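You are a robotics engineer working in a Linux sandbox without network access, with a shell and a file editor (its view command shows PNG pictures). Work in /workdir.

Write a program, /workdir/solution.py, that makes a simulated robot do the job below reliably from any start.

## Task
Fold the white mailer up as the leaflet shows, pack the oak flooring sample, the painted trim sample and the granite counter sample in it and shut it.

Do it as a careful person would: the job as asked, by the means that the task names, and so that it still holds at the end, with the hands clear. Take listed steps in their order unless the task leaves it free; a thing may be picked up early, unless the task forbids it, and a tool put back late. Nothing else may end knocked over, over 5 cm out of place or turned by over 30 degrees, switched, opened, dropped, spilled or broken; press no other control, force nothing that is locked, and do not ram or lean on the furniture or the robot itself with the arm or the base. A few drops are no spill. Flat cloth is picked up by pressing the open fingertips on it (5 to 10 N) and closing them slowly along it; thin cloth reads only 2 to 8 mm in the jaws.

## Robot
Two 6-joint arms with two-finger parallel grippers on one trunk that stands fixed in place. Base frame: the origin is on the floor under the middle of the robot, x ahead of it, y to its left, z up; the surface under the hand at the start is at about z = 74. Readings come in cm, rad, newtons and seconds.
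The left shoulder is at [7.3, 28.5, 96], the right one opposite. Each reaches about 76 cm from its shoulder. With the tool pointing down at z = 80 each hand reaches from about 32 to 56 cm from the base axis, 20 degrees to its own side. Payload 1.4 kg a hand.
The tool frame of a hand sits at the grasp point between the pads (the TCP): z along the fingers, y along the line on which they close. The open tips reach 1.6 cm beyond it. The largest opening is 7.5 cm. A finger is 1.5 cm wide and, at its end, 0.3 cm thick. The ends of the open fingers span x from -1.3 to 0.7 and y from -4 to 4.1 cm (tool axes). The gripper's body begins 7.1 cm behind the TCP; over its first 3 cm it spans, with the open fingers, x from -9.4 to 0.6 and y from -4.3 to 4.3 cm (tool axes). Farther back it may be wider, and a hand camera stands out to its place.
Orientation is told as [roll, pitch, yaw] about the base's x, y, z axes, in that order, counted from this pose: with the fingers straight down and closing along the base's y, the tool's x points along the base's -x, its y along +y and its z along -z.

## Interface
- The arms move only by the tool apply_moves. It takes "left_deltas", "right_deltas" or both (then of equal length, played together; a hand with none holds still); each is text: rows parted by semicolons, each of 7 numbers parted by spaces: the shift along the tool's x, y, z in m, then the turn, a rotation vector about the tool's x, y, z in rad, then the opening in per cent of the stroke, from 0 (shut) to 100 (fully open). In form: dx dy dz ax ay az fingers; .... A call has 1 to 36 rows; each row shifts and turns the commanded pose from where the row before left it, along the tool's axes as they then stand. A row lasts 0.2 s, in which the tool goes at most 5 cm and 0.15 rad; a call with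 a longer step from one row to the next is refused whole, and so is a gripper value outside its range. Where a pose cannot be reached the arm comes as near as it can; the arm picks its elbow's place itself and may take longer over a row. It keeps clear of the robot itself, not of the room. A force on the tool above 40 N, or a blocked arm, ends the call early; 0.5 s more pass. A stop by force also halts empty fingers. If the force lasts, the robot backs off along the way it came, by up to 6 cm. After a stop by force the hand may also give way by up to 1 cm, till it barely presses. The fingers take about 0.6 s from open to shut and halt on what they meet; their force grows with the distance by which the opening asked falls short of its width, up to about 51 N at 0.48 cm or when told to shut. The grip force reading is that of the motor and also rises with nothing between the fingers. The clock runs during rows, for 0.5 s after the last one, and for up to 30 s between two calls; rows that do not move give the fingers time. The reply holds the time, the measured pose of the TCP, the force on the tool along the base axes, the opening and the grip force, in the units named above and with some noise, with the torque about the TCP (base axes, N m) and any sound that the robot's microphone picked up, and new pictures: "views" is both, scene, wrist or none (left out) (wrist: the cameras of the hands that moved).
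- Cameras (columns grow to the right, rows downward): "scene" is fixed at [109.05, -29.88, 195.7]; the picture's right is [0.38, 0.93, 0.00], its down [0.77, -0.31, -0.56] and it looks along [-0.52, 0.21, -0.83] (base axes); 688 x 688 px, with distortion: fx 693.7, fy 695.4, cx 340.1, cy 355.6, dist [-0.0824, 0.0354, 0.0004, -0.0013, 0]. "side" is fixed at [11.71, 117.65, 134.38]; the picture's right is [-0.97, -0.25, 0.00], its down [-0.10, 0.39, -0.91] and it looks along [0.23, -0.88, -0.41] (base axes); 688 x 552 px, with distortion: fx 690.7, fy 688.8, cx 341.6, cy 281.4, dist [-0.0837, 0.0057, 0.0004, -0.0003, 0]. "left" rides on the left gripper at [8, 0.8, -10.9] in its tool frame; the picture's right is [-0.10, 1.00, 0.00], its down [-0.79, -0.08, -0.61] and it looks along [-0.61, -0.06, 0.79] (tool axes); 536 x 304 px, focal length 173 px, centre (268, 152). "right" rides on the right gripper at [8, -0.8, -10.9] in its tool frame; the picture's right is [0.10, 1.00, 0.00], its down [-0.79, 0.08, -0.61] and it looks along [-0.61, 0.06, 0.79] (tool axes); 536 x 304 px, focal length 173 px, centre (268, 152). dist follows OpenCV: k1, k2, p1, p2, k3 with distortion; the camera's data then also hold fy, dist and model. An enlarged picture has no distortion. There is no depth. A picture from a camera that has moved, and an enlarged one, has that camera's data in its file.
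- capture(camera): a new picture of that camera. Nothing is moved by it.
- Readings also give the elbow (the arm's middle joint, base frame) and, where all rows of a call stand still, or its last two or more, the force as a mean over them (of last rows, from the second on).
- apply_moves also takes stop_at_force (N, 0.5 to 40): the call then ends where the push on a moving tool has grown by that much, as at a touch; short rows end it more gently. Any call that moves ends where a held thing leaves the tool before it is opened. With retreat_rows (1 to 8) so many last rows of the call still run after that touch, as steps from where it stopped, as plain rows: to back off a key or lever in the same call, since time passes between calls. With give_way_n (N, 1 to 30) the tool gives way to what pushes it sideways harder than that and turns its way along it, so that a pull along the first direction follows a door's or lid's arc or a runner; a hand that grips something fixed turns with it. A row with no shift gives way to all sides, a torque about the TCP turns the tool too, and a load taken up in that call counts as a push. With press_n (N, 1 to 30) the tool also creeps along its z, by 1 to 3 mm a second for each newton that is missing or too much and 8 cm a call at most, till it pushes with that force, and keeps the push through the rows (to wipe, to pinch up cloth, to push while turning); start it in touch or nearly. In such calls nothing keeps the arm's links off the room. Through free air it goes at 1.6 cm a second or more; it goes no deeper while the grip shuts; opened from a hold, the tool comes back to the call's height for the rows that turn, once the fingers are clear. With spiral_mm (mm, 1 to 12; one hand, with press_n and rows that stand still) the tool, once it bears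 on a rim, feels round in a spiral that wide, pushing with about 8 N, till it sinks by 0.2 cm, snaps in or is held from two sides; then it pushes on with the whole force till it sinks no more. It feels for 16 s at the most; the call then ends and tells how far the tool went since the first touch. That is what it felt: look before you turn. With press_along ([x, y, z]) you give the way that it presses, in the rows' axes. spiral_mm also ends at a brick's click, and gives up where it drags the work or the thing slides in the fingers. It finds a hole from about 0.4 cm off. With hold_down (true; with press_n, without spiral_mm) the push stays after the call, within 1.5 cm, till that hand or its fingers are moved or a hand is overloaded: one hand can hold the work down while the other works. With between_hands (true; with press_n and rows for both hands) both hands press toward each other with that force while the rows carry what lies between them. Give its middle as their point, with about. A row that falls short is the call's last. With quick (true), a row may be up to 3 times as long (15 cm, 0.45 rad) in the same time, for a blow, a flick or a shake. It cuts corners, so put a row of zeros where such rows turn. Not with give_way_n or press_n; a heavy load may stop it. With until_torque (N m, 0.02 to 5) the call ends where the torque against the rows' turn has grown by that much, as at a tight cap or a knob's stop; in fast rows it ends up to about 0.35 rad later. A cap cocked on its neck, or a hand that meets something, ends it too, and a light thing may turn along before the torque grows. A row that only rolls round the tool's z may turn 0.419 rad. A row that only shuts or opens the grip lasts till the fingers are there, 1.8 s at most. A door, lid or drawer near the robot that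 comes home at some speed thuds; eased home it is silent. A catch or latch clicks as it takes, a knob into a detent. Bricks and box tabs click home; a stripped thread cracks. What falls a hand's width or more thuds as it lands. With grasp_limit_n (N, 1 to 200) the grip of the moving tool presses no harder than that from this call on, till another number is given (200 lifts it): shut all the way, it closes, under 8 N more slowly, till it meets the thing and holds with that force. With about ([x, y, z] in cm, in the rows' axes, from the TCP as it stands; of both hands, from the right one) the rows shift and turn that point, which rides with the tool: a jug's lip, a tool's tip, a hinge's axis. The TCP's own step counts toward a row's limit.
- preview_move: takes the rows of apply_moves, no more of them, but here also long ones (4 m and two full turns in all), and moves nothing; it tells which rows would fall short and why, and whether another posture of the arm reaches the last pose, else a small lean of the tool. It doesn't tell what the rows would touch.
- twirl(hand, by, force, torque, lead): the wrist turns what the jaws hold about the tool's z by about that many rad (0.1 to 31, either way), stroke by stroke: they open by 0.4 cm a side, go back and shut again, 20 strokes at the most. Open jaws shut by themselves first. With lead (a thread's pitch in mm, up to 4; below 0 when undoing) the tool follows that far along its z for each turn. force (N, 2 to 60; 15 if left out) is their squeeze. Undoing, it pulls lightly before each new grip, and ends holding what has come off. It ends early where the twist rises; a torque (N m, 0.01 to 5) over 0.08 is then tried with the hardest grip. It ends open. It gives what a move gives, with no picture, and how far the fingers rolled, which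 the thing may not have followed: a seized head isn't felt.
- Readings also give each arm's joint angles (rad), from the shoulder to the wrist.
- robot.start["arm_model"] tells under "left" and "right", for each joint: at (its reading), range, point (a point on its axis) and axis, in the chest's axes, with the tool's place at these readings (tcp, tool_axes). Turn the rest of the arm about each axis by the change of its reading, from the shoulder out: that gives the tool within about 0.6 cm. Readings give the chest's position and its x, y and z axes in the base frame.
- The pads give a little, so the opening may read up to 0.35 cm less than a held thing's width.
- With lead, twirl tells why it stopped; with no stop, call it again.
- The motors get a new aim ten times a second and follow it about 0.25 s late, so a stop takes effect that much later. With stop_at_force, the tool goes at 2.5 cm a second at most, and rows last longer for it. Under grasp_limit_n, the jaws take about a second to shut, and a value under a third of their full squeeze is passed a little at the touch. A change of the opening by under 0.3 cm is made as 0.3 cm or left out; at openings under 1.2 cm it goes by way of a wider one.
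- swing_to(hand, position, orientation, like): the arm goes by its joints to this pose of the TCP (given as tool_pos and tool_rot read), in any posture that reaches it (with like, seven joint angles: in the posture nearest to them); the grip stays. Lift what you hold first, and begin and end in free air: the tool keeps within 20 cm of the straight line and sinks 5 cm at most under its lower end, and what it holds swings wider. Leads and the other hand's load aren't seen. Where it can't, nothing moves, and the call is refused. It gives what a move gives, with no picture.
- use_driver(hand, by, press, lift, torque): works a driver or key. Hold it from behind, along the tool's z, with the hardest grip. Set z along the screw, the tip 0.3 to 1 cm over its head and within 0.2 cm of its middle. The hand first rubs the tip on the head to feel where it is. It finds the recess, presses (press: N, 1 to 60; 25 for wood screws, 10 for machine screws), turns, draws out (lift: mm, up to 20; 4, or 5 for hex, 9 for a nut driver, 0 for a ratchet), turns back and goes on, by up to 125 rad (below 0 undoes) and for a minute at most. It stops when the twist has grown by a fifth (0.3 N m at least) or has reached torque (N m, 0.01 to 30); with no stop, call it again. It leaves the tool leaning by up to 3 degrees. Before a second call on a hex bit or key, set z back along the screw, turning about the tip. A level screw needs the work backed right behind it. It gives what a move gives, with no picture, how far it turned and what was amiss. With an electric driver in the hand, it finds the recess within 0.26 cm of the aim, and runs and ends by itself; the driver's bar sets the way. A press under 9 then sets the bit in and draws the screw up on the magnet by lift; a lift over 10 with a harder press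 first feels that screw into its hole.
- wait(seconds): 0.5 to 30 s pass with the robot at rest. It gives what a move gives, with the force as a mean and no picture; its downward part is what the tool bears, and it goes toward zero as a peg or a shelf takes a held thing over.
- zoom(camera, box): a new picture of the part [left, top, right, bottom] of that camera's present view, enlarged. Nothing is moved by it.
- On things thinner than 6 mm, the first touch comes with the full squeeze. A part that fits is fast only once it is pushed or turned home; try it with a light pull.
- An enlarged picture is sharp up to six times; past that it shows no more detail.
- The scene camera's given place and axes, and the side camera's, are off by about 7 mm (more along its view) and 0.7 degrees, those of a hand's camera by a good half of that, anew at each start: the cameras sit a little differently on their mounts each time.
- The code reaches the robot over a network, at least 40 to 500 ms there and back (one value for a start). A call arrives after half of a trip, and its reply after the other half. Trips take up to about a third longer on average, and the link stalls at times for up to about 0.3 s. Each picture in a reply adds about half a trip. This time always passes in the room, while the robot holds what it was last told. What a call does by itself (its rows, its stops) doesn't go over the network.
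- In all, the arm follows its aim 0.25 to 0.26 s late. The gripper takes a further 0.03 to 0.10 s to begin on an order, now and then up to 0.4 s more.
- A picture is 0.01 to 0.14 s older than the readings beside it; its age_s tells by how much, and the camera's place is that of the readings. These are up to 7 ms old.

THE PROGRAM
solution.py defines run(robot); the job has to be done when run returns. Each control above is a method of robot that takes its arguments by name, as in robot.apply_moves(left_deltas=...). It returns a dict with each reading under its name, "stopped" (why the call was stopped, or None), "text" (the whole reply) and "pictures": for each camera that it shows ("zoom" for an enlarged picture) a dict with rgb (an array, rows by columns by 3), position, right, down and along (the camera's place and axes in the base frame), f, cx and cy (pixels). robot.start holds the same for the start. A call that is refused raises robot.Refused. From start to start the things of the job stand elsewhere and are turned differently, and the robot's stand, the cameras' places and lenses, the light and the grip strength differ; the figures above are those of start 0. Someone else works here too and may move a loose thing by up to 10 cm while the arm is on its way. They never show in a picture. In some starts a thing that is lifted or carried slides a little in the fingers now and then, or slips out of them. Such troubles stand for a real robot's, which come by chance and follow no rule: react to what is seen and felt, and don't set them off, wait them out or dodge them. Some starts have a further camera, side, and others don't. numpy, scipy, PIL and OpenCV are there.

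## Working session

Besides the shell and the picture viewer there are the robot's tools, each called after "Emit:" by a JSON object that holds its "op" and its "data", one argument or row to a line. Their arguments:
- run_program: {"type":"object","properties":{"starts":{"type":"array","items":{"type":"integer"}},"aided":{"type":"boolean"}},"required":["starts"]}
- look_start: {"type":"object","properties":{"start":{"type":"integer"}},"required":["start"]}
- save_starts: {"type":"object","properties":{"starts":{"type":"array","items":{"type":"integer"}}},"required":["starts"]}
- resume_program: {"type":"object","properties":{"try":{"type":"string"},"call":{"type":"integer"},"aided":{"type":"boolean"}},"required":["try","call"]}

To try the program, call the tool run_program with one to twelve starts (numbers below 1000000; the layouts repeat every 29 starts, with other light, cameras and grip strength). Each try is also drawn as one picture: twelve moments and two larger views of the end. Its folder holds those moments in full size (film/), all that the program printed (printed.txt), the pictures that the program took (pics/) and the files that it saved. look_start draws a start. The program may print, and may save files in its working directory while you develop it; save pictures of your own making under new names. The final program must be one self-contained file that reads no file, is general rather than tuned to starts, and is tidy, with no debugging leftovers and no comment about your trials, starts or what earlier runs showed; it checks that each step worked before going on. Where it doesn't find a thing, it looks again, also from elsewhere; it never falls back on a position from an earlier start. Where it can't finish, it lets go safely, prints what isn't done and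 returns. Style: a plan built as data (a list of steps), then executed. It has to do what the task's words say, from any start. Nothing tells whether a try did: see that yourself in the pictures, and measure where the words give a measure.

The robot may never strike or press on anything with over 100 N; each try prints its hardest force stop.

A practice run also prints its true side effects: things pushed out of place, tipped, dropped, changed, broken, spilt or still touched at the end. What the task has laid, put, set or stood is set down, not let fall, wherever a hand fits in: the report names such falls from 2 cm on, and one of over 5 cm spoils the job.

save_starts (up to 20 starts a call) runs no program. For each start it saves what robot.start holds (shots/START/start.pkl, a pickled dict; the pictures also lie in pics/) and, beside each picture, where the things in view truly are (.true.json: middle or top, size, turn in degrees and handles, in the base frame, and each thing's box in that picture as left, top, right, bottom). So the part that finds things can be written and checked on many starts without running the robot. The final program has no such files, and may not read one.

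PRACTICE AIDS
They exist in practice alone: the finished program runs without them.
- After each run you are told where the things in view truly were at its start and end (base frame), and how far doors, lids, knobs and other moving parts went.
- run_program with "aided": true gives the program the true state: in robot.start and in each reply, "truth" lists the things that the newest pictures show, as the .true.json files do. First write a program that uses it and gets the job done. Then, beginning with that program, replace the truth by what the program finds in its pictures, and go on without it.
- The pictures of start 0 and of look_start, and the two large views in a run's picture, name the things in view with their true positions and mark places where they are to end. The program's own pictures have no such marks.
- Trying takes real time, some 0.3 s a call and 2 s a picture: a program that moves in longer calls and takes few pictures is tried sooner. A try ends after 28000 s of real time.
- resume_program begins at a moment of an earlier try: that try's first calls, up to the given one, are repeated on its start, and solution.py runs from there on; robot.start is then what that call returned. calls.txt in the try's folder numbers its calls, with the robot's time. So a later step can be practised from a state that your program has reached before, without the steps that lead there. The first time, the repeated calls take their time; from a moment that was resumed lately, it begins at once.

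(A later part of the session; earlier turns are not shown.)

```bash
cd /workdir/dev; cat src/10_model.py src/20_arm.py
```

```text
"""Folds the white mailer, packs the three samples in it and shuts it.

Lengths are in cm, forces in N. The mailer's frame has its origin on the table under the middle
of its floor, X toward the lid and Y to the left. Moves are written for the left side and
mirrored for the right one.
"""
import re
from collections import namedtuple

import cv2
import numpy as np
from scipy.spatial.transform import Rotation

X, Y, Z = np.eye(3)
LEFT, RIGHT = 1, -1
SIDES = (LEFT, RIGHT)
NAME = {LEFT: "left", RIGHT: "right"}
TABLE = 74.0
CARD = 0.3


class Trouble(Exception):
    """A step did not come out as it should."""


def require(condition, otherwise):
    if not condition:
        raise Trouble(otherwise)


def sided(side, name):
    return NAME[side] + " " + name


def vec(*parts):
    return np.array(parts, float)


def unit(v):
    return v / np.linalg.norm(v)


def cos(degrees):
    return np.cos(np.radians(degrees))


def sin(degrees):
    return np.sin(np.radians(degrees))


def cross(a, b):
    return np.array([a[1] * b[2] - a[2] * b[1], a[2] * b[0] - a[0] * b[2], a[0] * b[1] - a[1] * b[0]])


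def rotation(vector):
    return cv2.Rodrigues(np.asarray(vector, float))[0]


def rotvec(matrix):
    return Rotation.from_matrix(matrix).as_rotvec()


def about(axis, degrees):
    return rotation(np.radians(degrees) * axis)


def wrapped(degrees, period=360):
    return (degrees + period / 2) % period - period / 2


# ---------------------------------------------------------------- the blank

Panel = namedtuple("Panel", "parent hinge axis outline")


def cut_blank():
    """The flat blank's panels, parents first; a positive angle about `axis` folds a panel up."""
    def both_halves(half):
        return half + [(x, -y) for x, y in half[::-1]]

    panels = {
        "floor": (None, (0, 0), Z, both_halves([(-5.4, 9.33), (5.4, 9.33)])),
        "front wall": ("floor", (-5.4, 0), Y,
                       both_halves([(-11.3, 0.4), (-11.7, 0.9), (-12.46, 1.15), (-12.46, 9), (-5.4, 9)])),
        "back wall": ("floor", (5.4, 0), -Y, both_halves([(5.4, 9), (12.46, 9)])),
        "lid": ("back wall", (12.46, 0), -Y, both_halves([(12.46, 8.2), (22.85, 8.2)])),
        "tuck": ("lid", (22.85, 0), -Y,
                 both_halves([(22.85, 7.65), (27.5, 7.65), (28.45, 7.4), (29.15, 6.7), (29.4, 5.75)])),
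    }
    ear = [(5.75, 9), (12.2, 9), (12.15, 11.5), (10.7, 13.85), (6.1, 13.85), (5.75, 13.5)]
    wing = [(12.85, 8.2), (22.3, 8.2), (20.2, 14.25), (17.3, 14.2), (15.5, 13), (14, 11.5), (13, 9.5)]
    inner = [(5.15, 17.11), (4.85, 23.8), (3.7, 23.8), (3.6, 24.15), (2, 24.15), (1.9, 23.8)]
    for side in SIDES:
        own = NAME[side] + " "
        for name, parent, outline in (
                ("front ear", "front wall", [(-x, y) for x, y in ear]),
                ("back ear", "back wall", ear),
                ("outer wall", "floor", [(-5.55, 9.33), (5.55, 9.33), (5.55, 16.43), (-5.55, 16.43)]),
                ("wall top", own + "outer wall", [(-5.2, 16.43), (5.2, 16.43), (5.2, 17.11), (-5.2, 17.11)]),
                ("inner wall", own + "wall top", inner + [(-x, y) for x, y in inner[::-1]]),
                ("wing", "lid", wing)):
            panels[own + name] = (parent, (0, side * outline[0][1]), side * X, [(x, side * y) for x, y in outline])
    return {name: Panel(parent, vec(*hinge, CARD / 2), axis, np.array([(x, y, CARD / 2) for x, y in outline]))
            for name, (parent, hinge, axis, outline) in panels.items()}


PANELS = cut_blank()
PARTS = list(PANELS)
CREASES = PARTS[1:]
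SLOTS = [np.array([(along * x, side * y, CARD / 2) for x, y in ((1.72, 8.33), (4, 8.33), (4, 8.78), (1.72, 8.78))])
         for along in SIDES for side in SIDES]


def panel_frames(place, angles):
    """The turns and shifts that take each panel from the flat blank to the base, given the creases' angles."""
    frames = {"floor": (about(Z, place[2]), vec(*place[:2], TABLE))}
    for name, angle in zip(CREASES, angles):
        panel = PANELS[name]
        turn, (parent_turn, parent_shift) = about(panel.axis, angle), frames[panel.parent]
        frames[name] = (parent_turn @ turn, parent_turn @ (panel.hinge - turn @ panel.hinge) + parent_shift)
    return [np.array(column) for column in zip(*frames.values())]


# ---------------------------------------------------------------- the arms

DOWN = np.diag([-1.0, 1.0, -1.0])
FINGERTIP = vec(0, 0, 1.6)
FULL_GAP = 7.5

Key = namedtuple("Key", "position turn gap push pace lever", defaults=[FINGERTIP])
Key.__doc__ = "A TCP pose, the jaws' gap, the force to exert, the cm per row on the way and the tool's point that exerts it."


class Arm:
    """Kinematics and joint springs of one arm, and what it was last told."""

    UPPER, FORE, KINK, WRIST, TOOL = 26.4, 25.224, 0.2402, 7.41, vec(4.43, 0, 16.61)
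    LOW = vec(-2.58, -1.535, 0.035, -1.535, -1.535, -2.059)
    HIGH = vec(2.58, 2.059, 3.054, 1.535, 1.535, 2.059)
    STIFFNESS = vec(7000, 6900, 6300, 1570, 1280, 1120)
    FRICTION = vec(30, 70, 65, 14, 12, 7)

    def __init__(self, side, reply):
        self.side, self.name, self.base = side, NAME[side], vec(6, 30 * side, 96)
        self.offset = np.zeros(6)
        self.trim = np.zeros(6)
        self.lead = np.zeros(6)
        self.read(reply)
        self.take_over(self.gap)
        if np.linalg.norm(rotvec(self.told[1] @ DOWN)) < 0.04:
            self.told = (self.told[0], DOWN)

    def read(self, reply):
        self.reading = (np.array(reply[self.name + "_tool_pos"], float),
                        Rotation.from_euler("xyz", reply[self.name + "_tool_rot"]).as_matrix() @ DOWN)
        self.joints = self.solve(*self.reading)[0]
        self.gap = reply[self.name + "_gripper_width"]
        self.force = np.array(reply[self.name + "_force"], float)

    def take_over(self, gap):
        """Goes on from where the arm stands."""
        self.told = self.reading
        self.key = Key(*self.pose(), gap, np.zeros(3), 3)
        self.aim = self.joints + self.offset

    def fall_back(self, before, after, lack):
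        """Goes on from a row that ended so many cm short."""
        (position, turn), self.key, self.aim = after
        step = position - before[0][0]
        self.told = (position - step * min(1, lack / (np.linalg.norm(step) + 1e-9)), turn)

    def pose(self):
        return self.chain(self.joints + self.offset)[:2]

    def chain(self, q):
        """The TCP's position and turn, and a point on each joint's axis with that axis."""
        out = vec(np.cos(q[0]), np.sin(q[0]), 0)
        across = vec(-out[1], out[0], 0)

        def ray(angle):
            return np.sin(angle) * out + np.cos(angle) * Z

        shoulder = self.base + 2 * out
        elbow = shoulder + self.UPPER * ray(q[1])
        pitch = elbow + self.FORE * ray(q[1] + q[2] - self.KINK)
        link, yaw_axis = ray(q[1:4].sum()), ray(q[1:4].sum() + np.pi / 2)
        wrist = pitch + self.WRIST * link
        z = np.cos(q[4]) * link + np.sin(q[4]) * cross(yaw_axis, link)
        x = np.cos(q[5]) * yaw_axis + np.sin(q[5]) * cross(z, yaw_axis)
        turn = np.column_stack([x, cross(z, x), z])
        return (wrist + turn @ self.TOOL, turn, np.array([self.base, shoulder, elbow, pitch, wrist, wrist]),
                np.array([Z, across, across, across, yaw_axis, z]))

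    def solve(self, position, turn):
        """The joint angles of a pose, and by how many rad they keep off the nearest limit."""
        wrist, z = position - turn @ self.TOOL - self.base, turn[:, 2]
        swing = np.arctan2(wrist[1], wrist[0])
        out = vec(np.cos(swing), np.sin(swing), 0)
        yaw = -np.arcsin(np.clip(z @ vec(-out[1], out[0], 0), -1, 1))
        dip = np.arctan2(z @ out, z[2]) % (2 * np.pi)
        yaw_axis = np.cos(dip) * out - np.sin(dip) * Z
        roll = np.arctan2(turn[:, 0] @ cross(z, yaw_axis), turn[:, 0] @ yaw_axis)
        far, high = wrist @ out - 2 - self.WRIST * np.sin(dip), wrist[2] - self.WRIST * np.cos(dip)
        span = np.hypot(far, high)
        bend = np.arccos(np.clip((span ** 2 - self.UPPER ** 2 - self.FORE ** 2) / (2 * self.UPPER * self.FORE), -1, 1))
        lift = np.arctan2(far, high) - np.arctan2(self.FORE * np.sin(bend), self.UPPER + self.FORE * np.cos(bend))
        q = vec(swing, lift, bend + self.KINK, dip - lift - bend - self.KINK, yaw, roll)
        return q, min((q - self.LOW).min(), (self.HIGH - q).min(), (self.UPPER + self.FORE - span) / 10)

    def torques(self, q, key):
        position, turn, points, axes = self.chain(q)
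        return np.cross(axes, position + turn @ key.lever - points) @ key.push

    def row(self, key):
        """The row that brings the true hand to the key, allowing for soft joints and their friction."""
        q, margin = self.solve(key.position, key.turn)
        if margin < 0 and not getattr(self, 'warned', 0): self.warned = 1; log('      IK', self.name, np.round(q, 2), '%.2f' % margin)
        slack = self.FRICTION / self.STIFFNESS
        self.lead = np.clip(self.lead + q - self.aim, -slack, slack)
        order = q - self.offset + self.trim + self.lead + self.torques(q, key) / self.STIFFNESS
        position, turn = self.chain(np.clip(order, self.LOW + 0.01, self.HIGH - 0.01))[:2]
        shift, spin = self.told[1].T @ (position - self.told[0]), rotvec(self.told[1].T @ turn)
        shift, spin = (np.round(v * min(1, most / (np.linalg.norm(v) + 1e-9)), 5)
                       for v, most in ((shift / 100, 0.049), (spin, 0.148)))
        self.told = (self.told[0] + self.told[1] @ shift * 100, self.told[1] @ rotation(spin))
        self.key, self.aim = key, q
        return " ".join("%.5f" % v for v in (*shift, *spin)) + " %.1f" % min(100, 100 * key.gap / FULL_GAP)

    def between(self, keys):
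        """One key for each row on straight lines through the keys."""
        rows, last = [], self.key
        for key in keys:
            spin = rotvec(last.turn.T @ key.turn)
            count = int(max(1, *np.ceil([np.linalg.norm(key.position - last.position) / key.pace - 1e-6,
                                         np.linalg.norm(spin) / 0.13, np.linalg.norm(key.push - last.push) / 6,
                                         abs(key.gap - last.gap) / 2.6])))
            for share in np.arange(1, count + 1) / count:
                position, gap, push = (a + (b - a) * share for a, b in (
                    (last.position, key.position), (last.gap, key.gap), (last.push, key.push)))
                rows.append(key._replace(position=position, turn=last.turn @ rotation(spin * share), gap=gap, push=push))
            last = key
        return rows

    def swing(self, start, end):
        """Keys from one pose to another by the joints."""
        a, b = self.solve(start.position, start.turn)[0], self.solve(end.position, end.turn)[0]
        coarse = [self.chain(q)[:2] for q in np.linspace(a, b, 9)]
        count = int(1 + 8 * max(max(np.linalg.norm(p - q) / 4.2, np.linalg.norm(rotvec(r.T @ s)) / 0.125)
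                                for (p, r), (q, s) in zip(coarse, coarse[1:])))
        return [Key(*self.chain(a + (b - a) * share)[:2], start.gap + (end.gap - start.gap) * share, end.push, 4.5)
                for share in np.arange(1, count + 1) / count]


class Rig:
    """Plays keys on the two arms."""

    def __init__(self, robot):
        self.robot, self.reply, self.clicks = robot, robot.start, 0
        self.arms = {side: Arm(side, robot.start) for side in SIDES}

    def take(self, reply):
        self.reply = reply
        self.clicks += (reply.get("heard") or "").count("click")
        for arm in self.arms.values():
            arm.read(reply)
        return reply

    def move(self, paths, carrying=False, **options):
        """Plays a list of keys on each of the given sides, together.

        Card that gives way in the jaws ends a call like a lost load; unless a load is carried, the move goes on.
        """
        rows = {side: self.arms[side].between(keys) for side, keys in paths.items()}
        count = max(map(len, rows.values()))
        rows = {side: keys + keys[-1:] * (count - len(keys)) for side, keys in rows.items()}
        for first in range(0, count, 36):
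            deltas, trail = {}, {}
            for side, keys in rows.items():
                arm = self.arms[side]
                trail[side], texts = [(arm.told, arm.key, arm.aim)], []
                for key in keys[first:first + 36]:
                    texts.append(arm.row(key))
                    trail[side].append((arm.told, arm.key, arm.aim))
                deltas[NAME[side] + "_deltas"] = ";".join(texts)
            reply = self.take(self.robot.apply_moves(**deltas, **options))
            if reply["stopped"]:
                for side in rows:
                    self.arms[side].take_over(self.arms[side].key.gap)
                given = re.search(r"row (\d+).*held thing left", reply["stopped"])
                if carrying or not given:
                    raise Trouble(reply["stopped"])
                done = min(first + int(given[1]), count - 1)
                for side, keys in rows.items():
                    self.arms[side].key = keys[done]
                return self.move({side: keys[done:] for side, keys in rows.items()}, count == 1, **options)
            short = re.findall(r"(left|right) hand out of reach.*?row (\d+).*?short by ([\d.]+) cm", reply["text"])
            if short:
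                row = min(int(number) for _, number, _ in short)
                for side in rows:
                    lack = sum(float(cm) for name, _, cm in short if name == NAME[side])
                    self.arms[side].fall_back(trail[side][row - 1], trail[side][row], lack)
                raise Trouble("the %s hand fell short" % short[0][0])

    def settle(self, side):
        """In free air, takes up what the arm lacks to its key."""
        arm = self.arms[side]
        if arm.aim[2] > 0.75:
            arm.trim = np.clip(arm.trim + 0.8 * (arm.aim - arm.joints - arm.offset), -0.05, 0.05)

    def wait(self, seconds):
        self.take(self.robot.wait(seconds=seconds))
```

```bash
cd /workdir/dev; cat src/25_view.py src/30_eyes.py
```

```text
# ---------------------------------------------------------------- fitting the blank to pictures

# A state holds the mailer's place, its creases' angles, the errors of each arm's joint readings (degrees)
# and those of the fixed camera's axes (degrees) and place.
PLACE, ANGLES = slice(0, 3), slice(3, 19)
ERRORS = {LEFT: slice(19, 25), RIGHT: slice(25, 31), "scene": slice(31, 37)}
ENTRY = {name: ANGLES.start + number for number, name in enumerate(CREASES)}
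STATE_SIZE = 37


def blank_labels():
    """A map of the flat blank, 20 cells to the cm, that holds each panel's number (255 beside it)."""
    labels = np.full((1200, 1200), 255, np.uint8)
    for number, panel in enumerate(PANELS.values()):
        cv2.fillPoly(labels, [np.int32(np.round(panel.outline[:, :2] * 20 + 600))], number)
    return labels


def label_at(points):
    cells = np.clip(np.round(points[..., :2] * 20 + 600), 0, 1199).astype(int)
    return LABELS[cells[..., 1], cells[..., 0]]


def lineage(name):
    return [] if name is None else [name] + lineage(PANELS[name].parent)


def rim_marks():
    """Points along the panels' rims: place, outward direction, panel and whether they lie on its crease."""
    marks = []
    rims = [(number, panel.outline, 1) for number, panel in enumerate(PANELS.values())] + [(0, slot, -1) for slot in SLOTS]
    for number, outline, sense in rims:
        sense *= np.sign(cv2.contourArea(np.float32(outline[:, :2]), True))
        for start, end in zip(outline, np.roll(outline, -1, 0)):
            out, count = sense * cross(unit(end - start), Z), max(1, round(np.linalg.norm(end - start) / 0.7))
            for point in start + np.outer((np.arange(count) + 0.5) / count, end - start):
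                beside = label_at(point + 0.12 * out)
                if beside in (255, number) or PARTS[beside] == PANELS[PARTS[number]].parent:
                    marks.append((point, out, number, beside < number))
    return [np.array(column) for column in zip(*marks)]


LABELS = blank_labels()
MARK_POINT, MARK_OUT, MARK_PANEL, MARK_CREASE = rim_marks()
MOVED_BY = np.array([[True] * 3 + [crease in lineage(name) for crease in CREASES] for name in PARTS])
HINGES, HINGE_AXES = (np.array([getattr(panel, part) for panel in PANELS.values()]) for part in ("hinge", "axis"))


def apply(turns, vectors):
    return np.einsum("nij,nj->ni", turns, vectors)


def screws(points, axes):
    """The spin and the shift of the origin for one degree about each axis through its point."""
    return np.radians(np.hstack([axes, np.cross(points, axes)]))


def corners(*spans):
    return np.array(np.meshgrid(*spans)).reshape(3, -1).T


def arm_solids(arm, joints):
    """Clouds of points whose hulls cover an arm."""
    position, turn, points, _ = arm.chain(joints)
    finger = np.vstack([corners((-0.6, 0.55), (0, 0.3), 1.6), corners((-9.4, 0.6), (0, 2.1), -4.5)]) + arm.gap / 2 * Y
    hand = [finger, finger * (1, -1, 1), corners((-9.4, 0.6), (-4.3, 4.3), (-7.8, -4.5)),
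            corners((-9.4, -1.5), (-3, 3), (-20, -7.8)), corners((-2, 9), (-0.9, 0.9), (-12.7, -11.7)),
            corners((7.3, 10.2), (-2, 2), (-13.2, -10.3))]
    links = [np.vstack([end + corners(*[(-3.2, 3.2)] * 3) for end in ends]) for ends in zip(points[:4], points[1:])]
    return [position + part @ turn.T for part in hand], links


CELL = 0.5
GRID = np.dstack([*np.meshgrid(np.arange(0, 100, CELL), np.arange(-75, 75, CELL), indexing="ij"), np.full((200, 300), TABLE)])
Sight = namedtuple("Sight", "marks pixels normals steps slopes")
Sight.__doc__ = "The marks in view: their pixels, the edges' normals, the pixels in a step and the steps per unit of the state."


class View:
    """An undistorted picture and its camera, whose place is corrected by one part of the state."""

    def __init__(self, picture, position, axes, part, errors):
        self.rgb, self.f, self.centre = picture["rgb"], picture["f"], vec(picture["cx"], picture["cy"])
        self.position, self.axes, self.part, self.errors = position, axes, part, errors
        red, green, blue = cv2.split(np.log(cv2.GaussianBlur(np.float32(self.rgb), (0, 0), 0.7) + 12))
        self.features = np.dstack([blue - red, blue])
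        self.colours = np.dstack([blue - red, green - 0.6 * red - 0.4 * blue, green])
        self.clear = np.ones(self.rgb.shape[:2], np.float32)

    def camera(self, state):
        spin, shift = np.split(state[self.part] @ self.errors, 2)
        return self.position + cross(spin, self.position) + shift, rotation(spin) @ self.axes

    def project(self, points, state):
        """The points' pixels and depths."""
        position, axes = self.camera(state)
        local = (points - position) @ axes
        return local[..., :2] / np.maximum(local[..., 2:], 0.5) * self.f + self.centre, local[..., 2]

    def hide(self, solids, state, margin):
        """Leaves out the parts of the picture that the solids cover."""
        for solid in solids:
            pixels, depths = self.project(solid, state)
            if depths.max() > 1:
                hull = cv2.convexHull(np.int32(pixels))
                cv2.fillConvexPoly(self.clear, hull, 0)
                cv2.polylines(self.clear, [hull], True, 0, int(min(40, 3 + 2 * margin * self.f / np.abs(depths).mean())))

    def sample(self, image, pixels):
        """The image's values at a table of pixels; zero beside it."""
        return cv2.remap(image, np.float32(pixels), None, cv2.INTER_LINEAR)

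    def table(self, state, height):
        """The table's cells at a height: their blueness, greenness and brightness beside the wood's, and their weights."""
        pixels, depths = self.project(GRID + height * Z, state)
        colours, shown = self.sample(self.colours, pixels), (self.sample(self.clear, pixels) > 0.99) & (depths > 3)
        near = colours[shown & (np.abs(GRID[..., 0] - 42) < 20) & (np.abs(GRID[..., 1]) < 55)]
        if len(near) < 200:
            return colours, np.zeros(shown.shape)
        near = near[near[:, 2] > np.median(near[:, 2]) - 0.5]
        wood = np.median(near[near[:, 0] < np.percentile(near[:, 0], 25) + 0.15], 0)
        distances = np.linalg.norm(GRID - self.position, axis=2)
        return colours - wood, shown * np.minimum(8, self.f / distances * (self.position[2] - TABLE) / distances)

    def sight(self, state, chosen):
        """Works out where the chosen marks should show, on the card's face toward the camera."""
        turns, shifts = panel_frames(state[PLACE], state[ANGLES])
        position, axes = self.camera(state)
        bends = np.r_[0, state[ANGLES]][MARK_PANEL] * MARK_CREASE
        marks = np.flatnonzero(chosen & (~MARK_CREASE | (np.abs(bends) > 25)))
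        panels, eyes = MARK_PANEL[marks], np.einsum("nji,nj->ni", turns, position - shifts)
        face = np.sign(eyes[panels, 2:] - CARD / 2) * CARD / 2
        flat = MARK_POINT[marks] + face * (Z - MARK_OUT[marks] * np.clip(bends[marks, None] / 90, -1, 1))
        points, outs = apply(turns[panels], flat) + shifts[panels], apply(turns[panels], MARK_OUT[marks])
        pixels, depths = self.project(points, state)

        local = np.einsum("nji,nmj->nmi", turns, points - shifts[:, None])
        drop = eyes[:, None, 2] - local[..., 2]
        share = (eyes[:, None, 2] - CARD / 2) / np.where(drop == 0, 1e-9, drop)
        pierced = label_at(eyes[:, None] + share[..., None] * (local - eyes[:, None])) == np.arange(len(PARTS))[:, None]
        covered = (pierced & (share > 0) & ((1 - share) * depths > 0.4)).any(0)

        across = np.cross(points - position, np.cross(turns[panels, :, 2], outs))
        across *= np.sign(np.sum(across * outs, 1, keepdims=True))
        length = np.linalg.norm(across @ axes[:, :2], axis=1, keepdims=True) + 1e-9
        steps = np.maximum(1, 0.09 * self.f / np.maximum(depths, 1))
        pull = across / length * (self.f / np.maximum(depths, 1) / steps)[:, None]
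        wrench = np.hstack([np.cross(points, pull), pull])
        motions = screws(apply(turns, HINGES) + shifts, apply(turns, HINGE_AXES))
        slopes = np.zeros((len(marks), STATE_SIZE))
        slopes[:, :ANGLES.stop] = np.hstack([pull[:, :2], wrench @ motions.T]) * MOVED_BY[panels]
        slopes[:, self.part] = -wrench @ self.errors.T
        shown = ~covered & (depths > 2) & (length[:, 0] > 0.25 * depths) & (self.sample(self.clear, pixels[None])[0] > 0.99)
        return Sight(*(part[shown] for part in (marks, pixels, across @ axes[:, :2] / length, steps, slopes)))

    def edges(self, sight, span):
        """How much each step along the marks' normals, out to the span, looks like the card's rim (0 to 1)."""
        if not len(sight.marks):
            return np.zeros((0, 2 * span + 1))
        normals = (sight.normals * sight.steps[:, None])[:, None]
        line = sight.pixels[:, None] + np.arange(-span - 1, span + 2)[:, None] * normals
        one, two = (self.sample(self.features, line + way * normals[..., ::-1] * (1, -1)) for way in (1.5, -1.5))
        drop, skew = (one + two)[:, :-2] / 2 - (one + two)[:, 2:] / 2, np.abs(one - two)[:, 1:-1]
        rise = np.where(MARK_CREASE[sight.marks, None, None], (0.7, 1), (0, 0.5))
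        strength = np.maximum(0, np.maximum(drop, -rise * drop) - 0.8 * skew) @ (1.5, 1)
        clear = self.sample(self.clear, line) > 0.99
        return np.tanh(strength / 0.4) * (clear[:, :-2] & clear[:, 2:])


def peaks(edges):
    """The steps of each row's strongest edges, and their strengths."""
    before, here, after = edges[:, :-2], edges[:, 1:-1], edges[:, 2:]
    strengths = here * ((here > before) & (here >= after))
    steps = np.arange(here.shape[1]) - here.shape[1] // 2 + (after - before) / np.maximum(1e-3, 4 * here - 2 * (before + after))
    best = np.argsort(-strengths, axis=1)[:, :5]
    return np.take_along_axis(steps, best, 1), np.take_along_axis(strengths, best, 1)


CLUTTER, TRUST = 0.12, 0.3
DICE = np.random.default_rng(0).normal(size=(40, STATE_SIZE)) * np.linspace(0, 1.6, 40)[:, None]


def refine(views, state, mean, covariance, chosen, tries=1):
    """Moves the state to where the marks best meet the pictures' edges; gives it with its new covariance.

    With several tries, starts scattered like the covariance are each drawn to edges ever nearer, and the best one wins.
    """
    sights = [view.sight(state, chosen) for view in views]
    found = [peaks(view.edges(sight, 36 if tries > 1 else 10)) for view, sight in zip(views, sights)]
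    slopes, steps, strengths = (np.vstack(part) for part in ([sight.slopes for sight in sights], *zip(*found)))
    prior, spread = np.linalg.inv(covariance), np.sum(slopes @ covariance * slopes, 1)
    shifts = DICE[:tries] @ np.linalg.cholesky(covariance).T
    for haze in (0.2, 0.1, 0.04, 0.015, 0.005, 0, 0) if tries > 1 else (0.01, 0, 0):
        blur = 1.2 + np.minimum(haze * spread, 60)
        misses = steps - (shifts @ slopes.T)[..., None]
        fits = strengths * np.exp(-misses ** 2 / (2 * blur[:, None]))
        weights = TRUST * fits / ((CLUTTER + fits.sum(2)) * blur)[..., None]
        information = prior + (slopes.T * weights.sum(2)[:, None]) @ slopes
        wanted = np.sum(weights * steps, 2) @ slopes + prior @ (mean - state)
        shifts = np.linalg.solve(information, wanted[..., None])[..., 0]
    strays = state + shifts - mean
    best = np.argmax(TRUST * np.log(CLUTTER + fits.sum(2)).sum(1) - np.sum(strays @ prior * strays, 1) / 2)
    return state + shifts[best], np.linalg.inv(information[best])


def support(views, state, chosen):
    """The chosen marks in view, and how well each is met by an edge (0 to 1)."""
    sights = [view.sight(state, chosen) for view in views]
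    return (np.concatenate([sight.marks for sight in sights]),
            np.concatenate([(view.edges(sight, 2) * (0.5, 0.9, 1, 0.9, 0.5)).max(1) for view, sight in zip(views, sights)]))


def merit(met):
    return TRUST * np.log((CLUTTER + met) / 0.3).sum()


def scan(views, state, crease, spread, chosen):
    """The state with one crease at the angle that the pictures bear out best; a wall's top shares the inner wall's bend."""
    way = np.mean([np.eye(STATE_SIZE)[ENTRY[name]] for name in (crease, crease.replace("inner wall", "wall top"))], 0)
    return state + way * max(np.arange(-2.5 * spread, 2.5 * spread, 3.5),
                             key=lambda change: merit(support(views, state + change * way, chosen)[1]) - (change / spread) ** 2 / 2)


# ---------------------------------------------------------------- finding things on the table

Sample = namedtuple("Sample", "length width colour")
THICKNESS = 1.6
SAMPLES = {"oak flooring sample": Sample(10, 5.4, "oak"), "painted trim sample": Sample(9, 5.4, "sage"),
           "granite counter sample": Sample(7.6, 5, "grey")}
COLOURS = {"wood": ((0, 0, 0), (0.11, 0.03, 0.5)), "grey": ((0.42, 0, 0), (0.14, 0.045, 0.6)),
           "oak": ((-0.08, -0.075, -0.5), (0.25, 0.03, 0.4)), "sage": ((0.47, 0.12, 0), (0.14, 0.05, 0.5))}


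def likeness(colours, kind):
    mean, spread = COLOURS[kind]
    return np.exp(-np.sum(((colours - mean) / spread) ** 2, 2) / 2)


def placed(points, place):
    return np.asarray(points)[..., :2] @ about(Z, place[2])[:2, :2].T + place[:2]


def sample_outline(name):
    return vec((1, 1), (-1, 1), (-1, -1), (1, -1)) * SAMPLES[name][:2] / 2


def footprint(outlines, margin=0.0, origin=GRID[0, 0, :2], shape=GRID.shape[:2]):
    """The table's cells that the outlines, grown by the margin, cover."""
    cells = np.zeros(shape, np.uint8)
    for outline in outlines:
        cv2.fillPoly(cells, [np.int32(np.round((outline[:, 1::-1] - origin[::-1]) / CELL * 16))], 1, shift=4)
    return cv2.distanceTransform(1 - cells, cv2.DIST_L2, 5) * CELL <= margin


def matches(evidence, outlines):
    """For each cell: how well a patch of these outlines round it, with a clear rim, agrees with the evidence (-1 to 1)."""
    half = int(min(45, np.abs(np.vstack(outlines)).max()) / CELL) + 6
    body, grown = (footprint(outlines, margin, vec(-half, -half) * CELL, (2 * half + 1,) * 2) for margin in (0, 2))
    rim = grown & ~body
    return cv2.filter2D(np.float32(evidence), -1, np.float32(body / body.sum() - rim / rim.sum()) / 2, borderType=cv2.BORDER_CONSTANT)


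def best_place(scores, turns, near, radius):
    """The place and score of the peak in the maps, one for each turn, within a radius of a point."""
    scores = np.array(scores) * (np.linalg.norm(GRID[..., :2] - near[:2], axis=2) < radius)
    top = np.unravel_index(scores.argmax(), scores.shape)
    close = np.argwhere(scores >= scores[top] - 0.025)
    close = close[np.abs(close[:, 1:] - top[1:]).max(1) < 4]
    turn = turns[top[0]] + wrapped(turns[close[:, 0]] - turns[top[0]], 180).mean()
    return vec(*GRID[close[:, 1], close[:, 2], :2].mean(0), turn), scores[top]


def shadow(state, camera):
    """The panels' outlines as a camera sees them against the table, from the mailer's place."""
    outlines = [panel.outline @ turn.T + shift for panel, turn, shift in zip(PANELS.values(), *panel_frames(state[PLACE], state[ANGLES]))]
    return [(camera + (points - camera) * (camera[2] - TABLE) / np.maximum(2, camera[2] - points[:, 2:]))[:, :2] - state[:2]
            for points in outlines]


def camera_axes(picture):
    return Rotation.from_matrix(np.column_stack([picture[axis] for axis in ("right", "down", "along")])).as_matrix()


def mount_error(picture, position, axes, gap):
    """How far a hand's camera sits off its given place in the tool's axes, by the open fingertips; None if they don't show."""
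    centre, equations = vec(picture["cx"], picture["cy"]), []
    for finger in SIDES:
        tip = (vec(0.55, finger * (gap / 2 + 0.17), 1.6) - position) @ axes
        left, top = np.round(tip[:2] / tip[2] * picture["f"] + centre).astype(int) - 14
        patch = cv2.resize(np.float32(picture["rgb"][top:top + 29, left:left + 29, 0]), None, fx=4, fy=4, interpolation=cv2.INTER_CUBIC)
        dark, light = np.percentile(patch, (4, 70))
        blobs = cv2.connectedComponents(np.uint8(patch < (dark + light) / 2))[1]
        rows, columns = np.nonzero(blobs == np.bincount(blobs[-1], blobs[-1] > 0).argmax())
        if light < 2 * dark or rows.min() == 0:
            return None
        u, v = (vec(columns[rows < rows.min() + 6].mean(), rows.min() + 4) / 4 - 0.375 + (left, top) - centre) / picture["f"]
        equations += [(1, 0, -u, tip[0] - u * tip[2]), (0, 1, -v, tip[1] - v * tip[2])]
    error, misfit = np.linalg.lstsq(np.array(equations)[:, :3], np.array(equations)[:, 3], rcond=None)[:2]
    return axes @ error if misfit[0] < 0.02 else None


Fit = namedtuple("Fit", "merit share state covariance doubts")
Fit.__doc__ = "A fit's merit, the share of the cut edges that it meets, its result and the creases whose panels it misses."


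class Eyes:
    """Keeps track of the mailer, the samples, the free table and the errors of the arms' readings."""

    JOINT_ERROR = vec(0.5, 0.5, 0.6, 1.2, 1.1, 1.6)
    DRIFT = np.r_[1.2, 1.2, 4, np.full(len(CREASES), 2), np.tile(0.4 * JOINT_ERROR, 2), np.full(6, 0.02)]

    def __init__(self, rig):
        self.rig, self.views, self.tables, self.samples = rig, [], [], {}
        self.state = np.zeros(STATE_SIZE)
        self.covariance = np.diag(np.r_[self.DRIFT[PLACE], np.ones(len(CREASES)), np.tile(self.JOINT_ERROR, 2), [0.7] * 5, 1.5] ** 2)
        self.scene = rig.robot.start["pictures"]["scene"]
        self.mounts, self.mount_errors = {}, {side: [] for side in SIDES}
        for side, arm in rig.arms.items():
            picture, (position, turn) = rig.robot.start["pictures"][arm.name], arm.reading
            self.mounts[side] = (picture["position"] - position) @ turn, turn.T @ camera_axes(picture)
            self.hand_view(side, picture)

    @property
    def place(self):
        return self.state[PLACE].copy()

    def angle(self, *creases):
        return sum(self.state[ENTRY[crease]] for crease in creases)

    def inner_rise(self, side):
        return self.angle(*(sided(side, name) for name in ("outer wall", "wall top", "inner wall")))

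    def hand_view(self, side, picture):
        arm, (position, axes), errors = self.rig.arms[side], self.mounts[side], self.mount_errors[side]
        error = mount_error(picture, position, axes, arm.gap) if arm.gap > 7 else None
        errors += [] if error is None else [error]
        shift = camera_axes(picture) @ axes.T @ np.median(errors or [np.zeros(3)], 0)
        return View(picture, picture["position"] + shift, camera_axes(picture), ERRORS[side], screws(*arm.chain(arm.joints)[2:]))

    def scene_view(self, middle, radius):
        """The fixed camera's view of a ball."""
        scene, axes = self.scene, camera_axes(self.scene)
        local = (middle - scene["position"]) @ axes
        box = np.r_[local[:2] - radius, local[:2] + radius] / local[2] * scene["f"] + (scene["cx"], scene["cy"]) * 2
        box = np.clip(box, (0, 0, 60, 60), np.tile(scene["rgb"].shape[1::-1], 2) - (60, 60, 0, 0))
        picture = self.rig.robot.zoom(camera="scene", box=[int(edge) for edge in box])["pictures"]["zoom"]
        errors = np.vstack([screws(np.tile(scene["position"], (3, 1)), axes.T), np.hstack([np.zeros((3, 3)), axes.T])])
        return View(picture, scene["position"], axes, ERRORS["scene"], errors)

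    def shoot(self, middle, radius):
        self.views = [self.hand_view(side, self.rig.robot.capture(camera=NAME[side])["pictures"][NAME[side]]) for side in SIDES]
        self.views.append(self.scene_view(middle, radius))
        self.hide_arms()

    def hide_arms(self):
        for side, arm in self.rig.arms.items():
            hand, links = arm_solids(arm, arm.joints + np.radians(self.state[ERRORS[side]]))
            for view in self.views:
                if view.part == ERRORS[side]:
                    view.hide(hand[:4], self.state, 0.3)
                else:
                    view.hide(hand + links, self.state, 0.8)

    def outside(self):
        """The marks that no rolled side has swallowed."""
        ears = [PARTS.index(sided(side, ear)) for side in SIDES for ear in ("front ear", "back ear") if self.inner_rise(side) > 200]
        return ~np.isin(MARK_PANEL, ears)

    def fit(self, mean, covariance, singly=False):
        """Fits the steady panels to the views, all at once or singly, then tries the loose creases' angles, then fits all."""
        def steady(creases):
            return self.outside() & ~MOVED_BY[:, [ENTRY[crease] for crease in creases]].any(1)[MARK_PANEL]

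        spreads = np.sqrt(np.diag(covariance))
        loose = [crease for crease in CREASES if spreads[ENTRY[crease]] > 12 and "top" not in crease]
        state, narrowed = mean, covariance
        for views in [[view] for view in self.views[::-1]] if singly else [self.views]:
            state, narrowed = refine(views, state, state, narrowed, steady(loose), len(DICE))
        state = refine(self.views, state, mean, covariance, steady(loose))[0]
        for number, crease in enumerate(loose):
            chosen = steady(loose[number + 1:]) & MOVED_BY[MARK_PANEL, ENTRY[crease]]
            state = scan(self.views, state, crease, spreads[ENTRY[crease]], chosen)
        for _ in range(3):
            state, narrowed = refine(self.views, state, mean, covariance, self.outside())
        marks, met = support(self.views, state, self.outside())
        cut = ~MARK_CREASE[marks]
        seen, missed = (np.bincount(MARK_PANEL[marks], weights, len(PARTS)) for weights in (cut, cut & (met < 0.2)))
        return Fit(merit(met), 1 - (missed.sum() + 10) / (seen.sum() + 10), state, narrowed, (missed > 0.5 * seen + 4)[1:])

    def search(self, radius, turns):
        """The mailer's place by its white patch on the table, in the views from well above it."""
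        turns, scores = np.arange(-turns, turns + 1, 5), 0
        height = max(shift[2] + (panel.outline @ turn[2]).max() for panel, turn, shift in zip(
            PANELS.values(), *panel_frames(self.place, self.state[ANGLES]))) - TABLE
        for view in self.views:
            if view.position[2] - TABLE > min(45, 15 + 2 * height):
                colours, weights = view.table(self.state, CARD)
                evidence = (likeness(colours, "grey") - likeness(colours, "wood")) * (weights > 0.5)
                scores += np.array([matches(evidence, shadow(self.state + turn * np.eye(STATE_SIZE)[2], view.position)) for turn in turns])
        return best_place(scores, self.place[2] + turns, self.place, radius)[0]

    def expect(self, crease, angle, spread):
        """Notes that a crease has been worked: about where it should stand, give or take the spread."""
        entry = ENTRY[crease]
        self.covariance[entry] = self.covariance[:, entry] = 0
        self.state[entry], self.covariance[entry, entry] = angle, spread ** 2

    def update(self, radius, turns):
        """Fits the mailer to the views: near its last place or, failing that, anywhere within the radius."""
        def best(*fits):
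            return max(fits, key=lambda fit: fit.merit)

        def at(place):
            return np.r_[place, self.state[PLACE.stop:]]

        covariance = self.covariance + np.diag(self.DRIFT ** 2)
        fit = best(self.fit(self.state, covariance), self.fit(self.state, covariance, True))
        if fit.share < 0.75:
            places = [self.search(radius, turns), fit.state[PLACE], *(self.place + vec((3, 0, 0), (-3, 0, 0), (0, 3, 0), (0, -3, 0)))]
            fit = best(fit, *(self.fit(at(place), covariance, True) for place in places))
        if fit.doubts.any():
            covariance[ANGLES, ANGLES] += np.diag(fit.doubts * 22 ** 2)
            again = self.fit(at(fit.state[PLACE]), covariance)
            fit = best(fit, again._replace(merit=again.merit - 3))
        self.last = fit
        require(fit.share > 0.55, "the mailer is not to be seen")
        self.state, self.covariance = fit.state, fit.covariance
        for side, arm in self.rig.arms.items():
            arm.offset = np.radians(self.state[ERRORS[side]])

    def look(self):
        self.shoot(vec(*placed((5, 0), self.place), TABLE + 5), 30)
        self.update(15, 30)

    def survey(self):
        """Looks over the whole table, and keeps the views for finding things on it."""
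        self.shoot(vec(45, 0, TABLE), 65)
        self.update(100, 180)
        self.hide_arms()
        self.tables += [(view, self.state.copy()) for view in self.views]

    def find(self, name, tables, near, radius):
        """A sample's place on the table beside the mailer, or None."""
        total = weight = 0
        for view, state in tables:
            colours, weights = view.table(state, 0.65 * THICKNESS)
            own, wood = likeness(colours, SAMPLES[name].colour), likeness(colours, "wood")
            mailer = footprint([outline + state[:2] for outline in shadow(state, view.position)]) & (likeness(colours, "grey") > own / 2)
            total, weight = total + weights ** 2 * np.where(mailer, -1, (own - wood) / (own + wood + 0.1)), weight + weights ** 2
        turns = np.arange(0, 180, 5)
        scores = [matches(total / (weight + 0.2), [placed(sample_outline(name), (0, 0, turn))]) for turn in turns]
        place, score = best_place(scores, turns, near, radius)
        self.score = score
        return place if score > 0.4 else None

    def free_table(self):
        """The cells where some view shows bare wood, the mailer or a sample."""
        free = footprint([placed(panel.outline, self.place) for panel in PANELS.values()]
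                         + [placed(sample_outline(name), place) for name, place in self.samples.items()], 2)
        for view, state in self.tables:
            colours, weights = view.table(state, 0)
            free |= (likeness(colours, "wood") > 0.4) & (weights > 0.7)
        return cv2.medianBlur(np.uint8(free), 7) > 0
```

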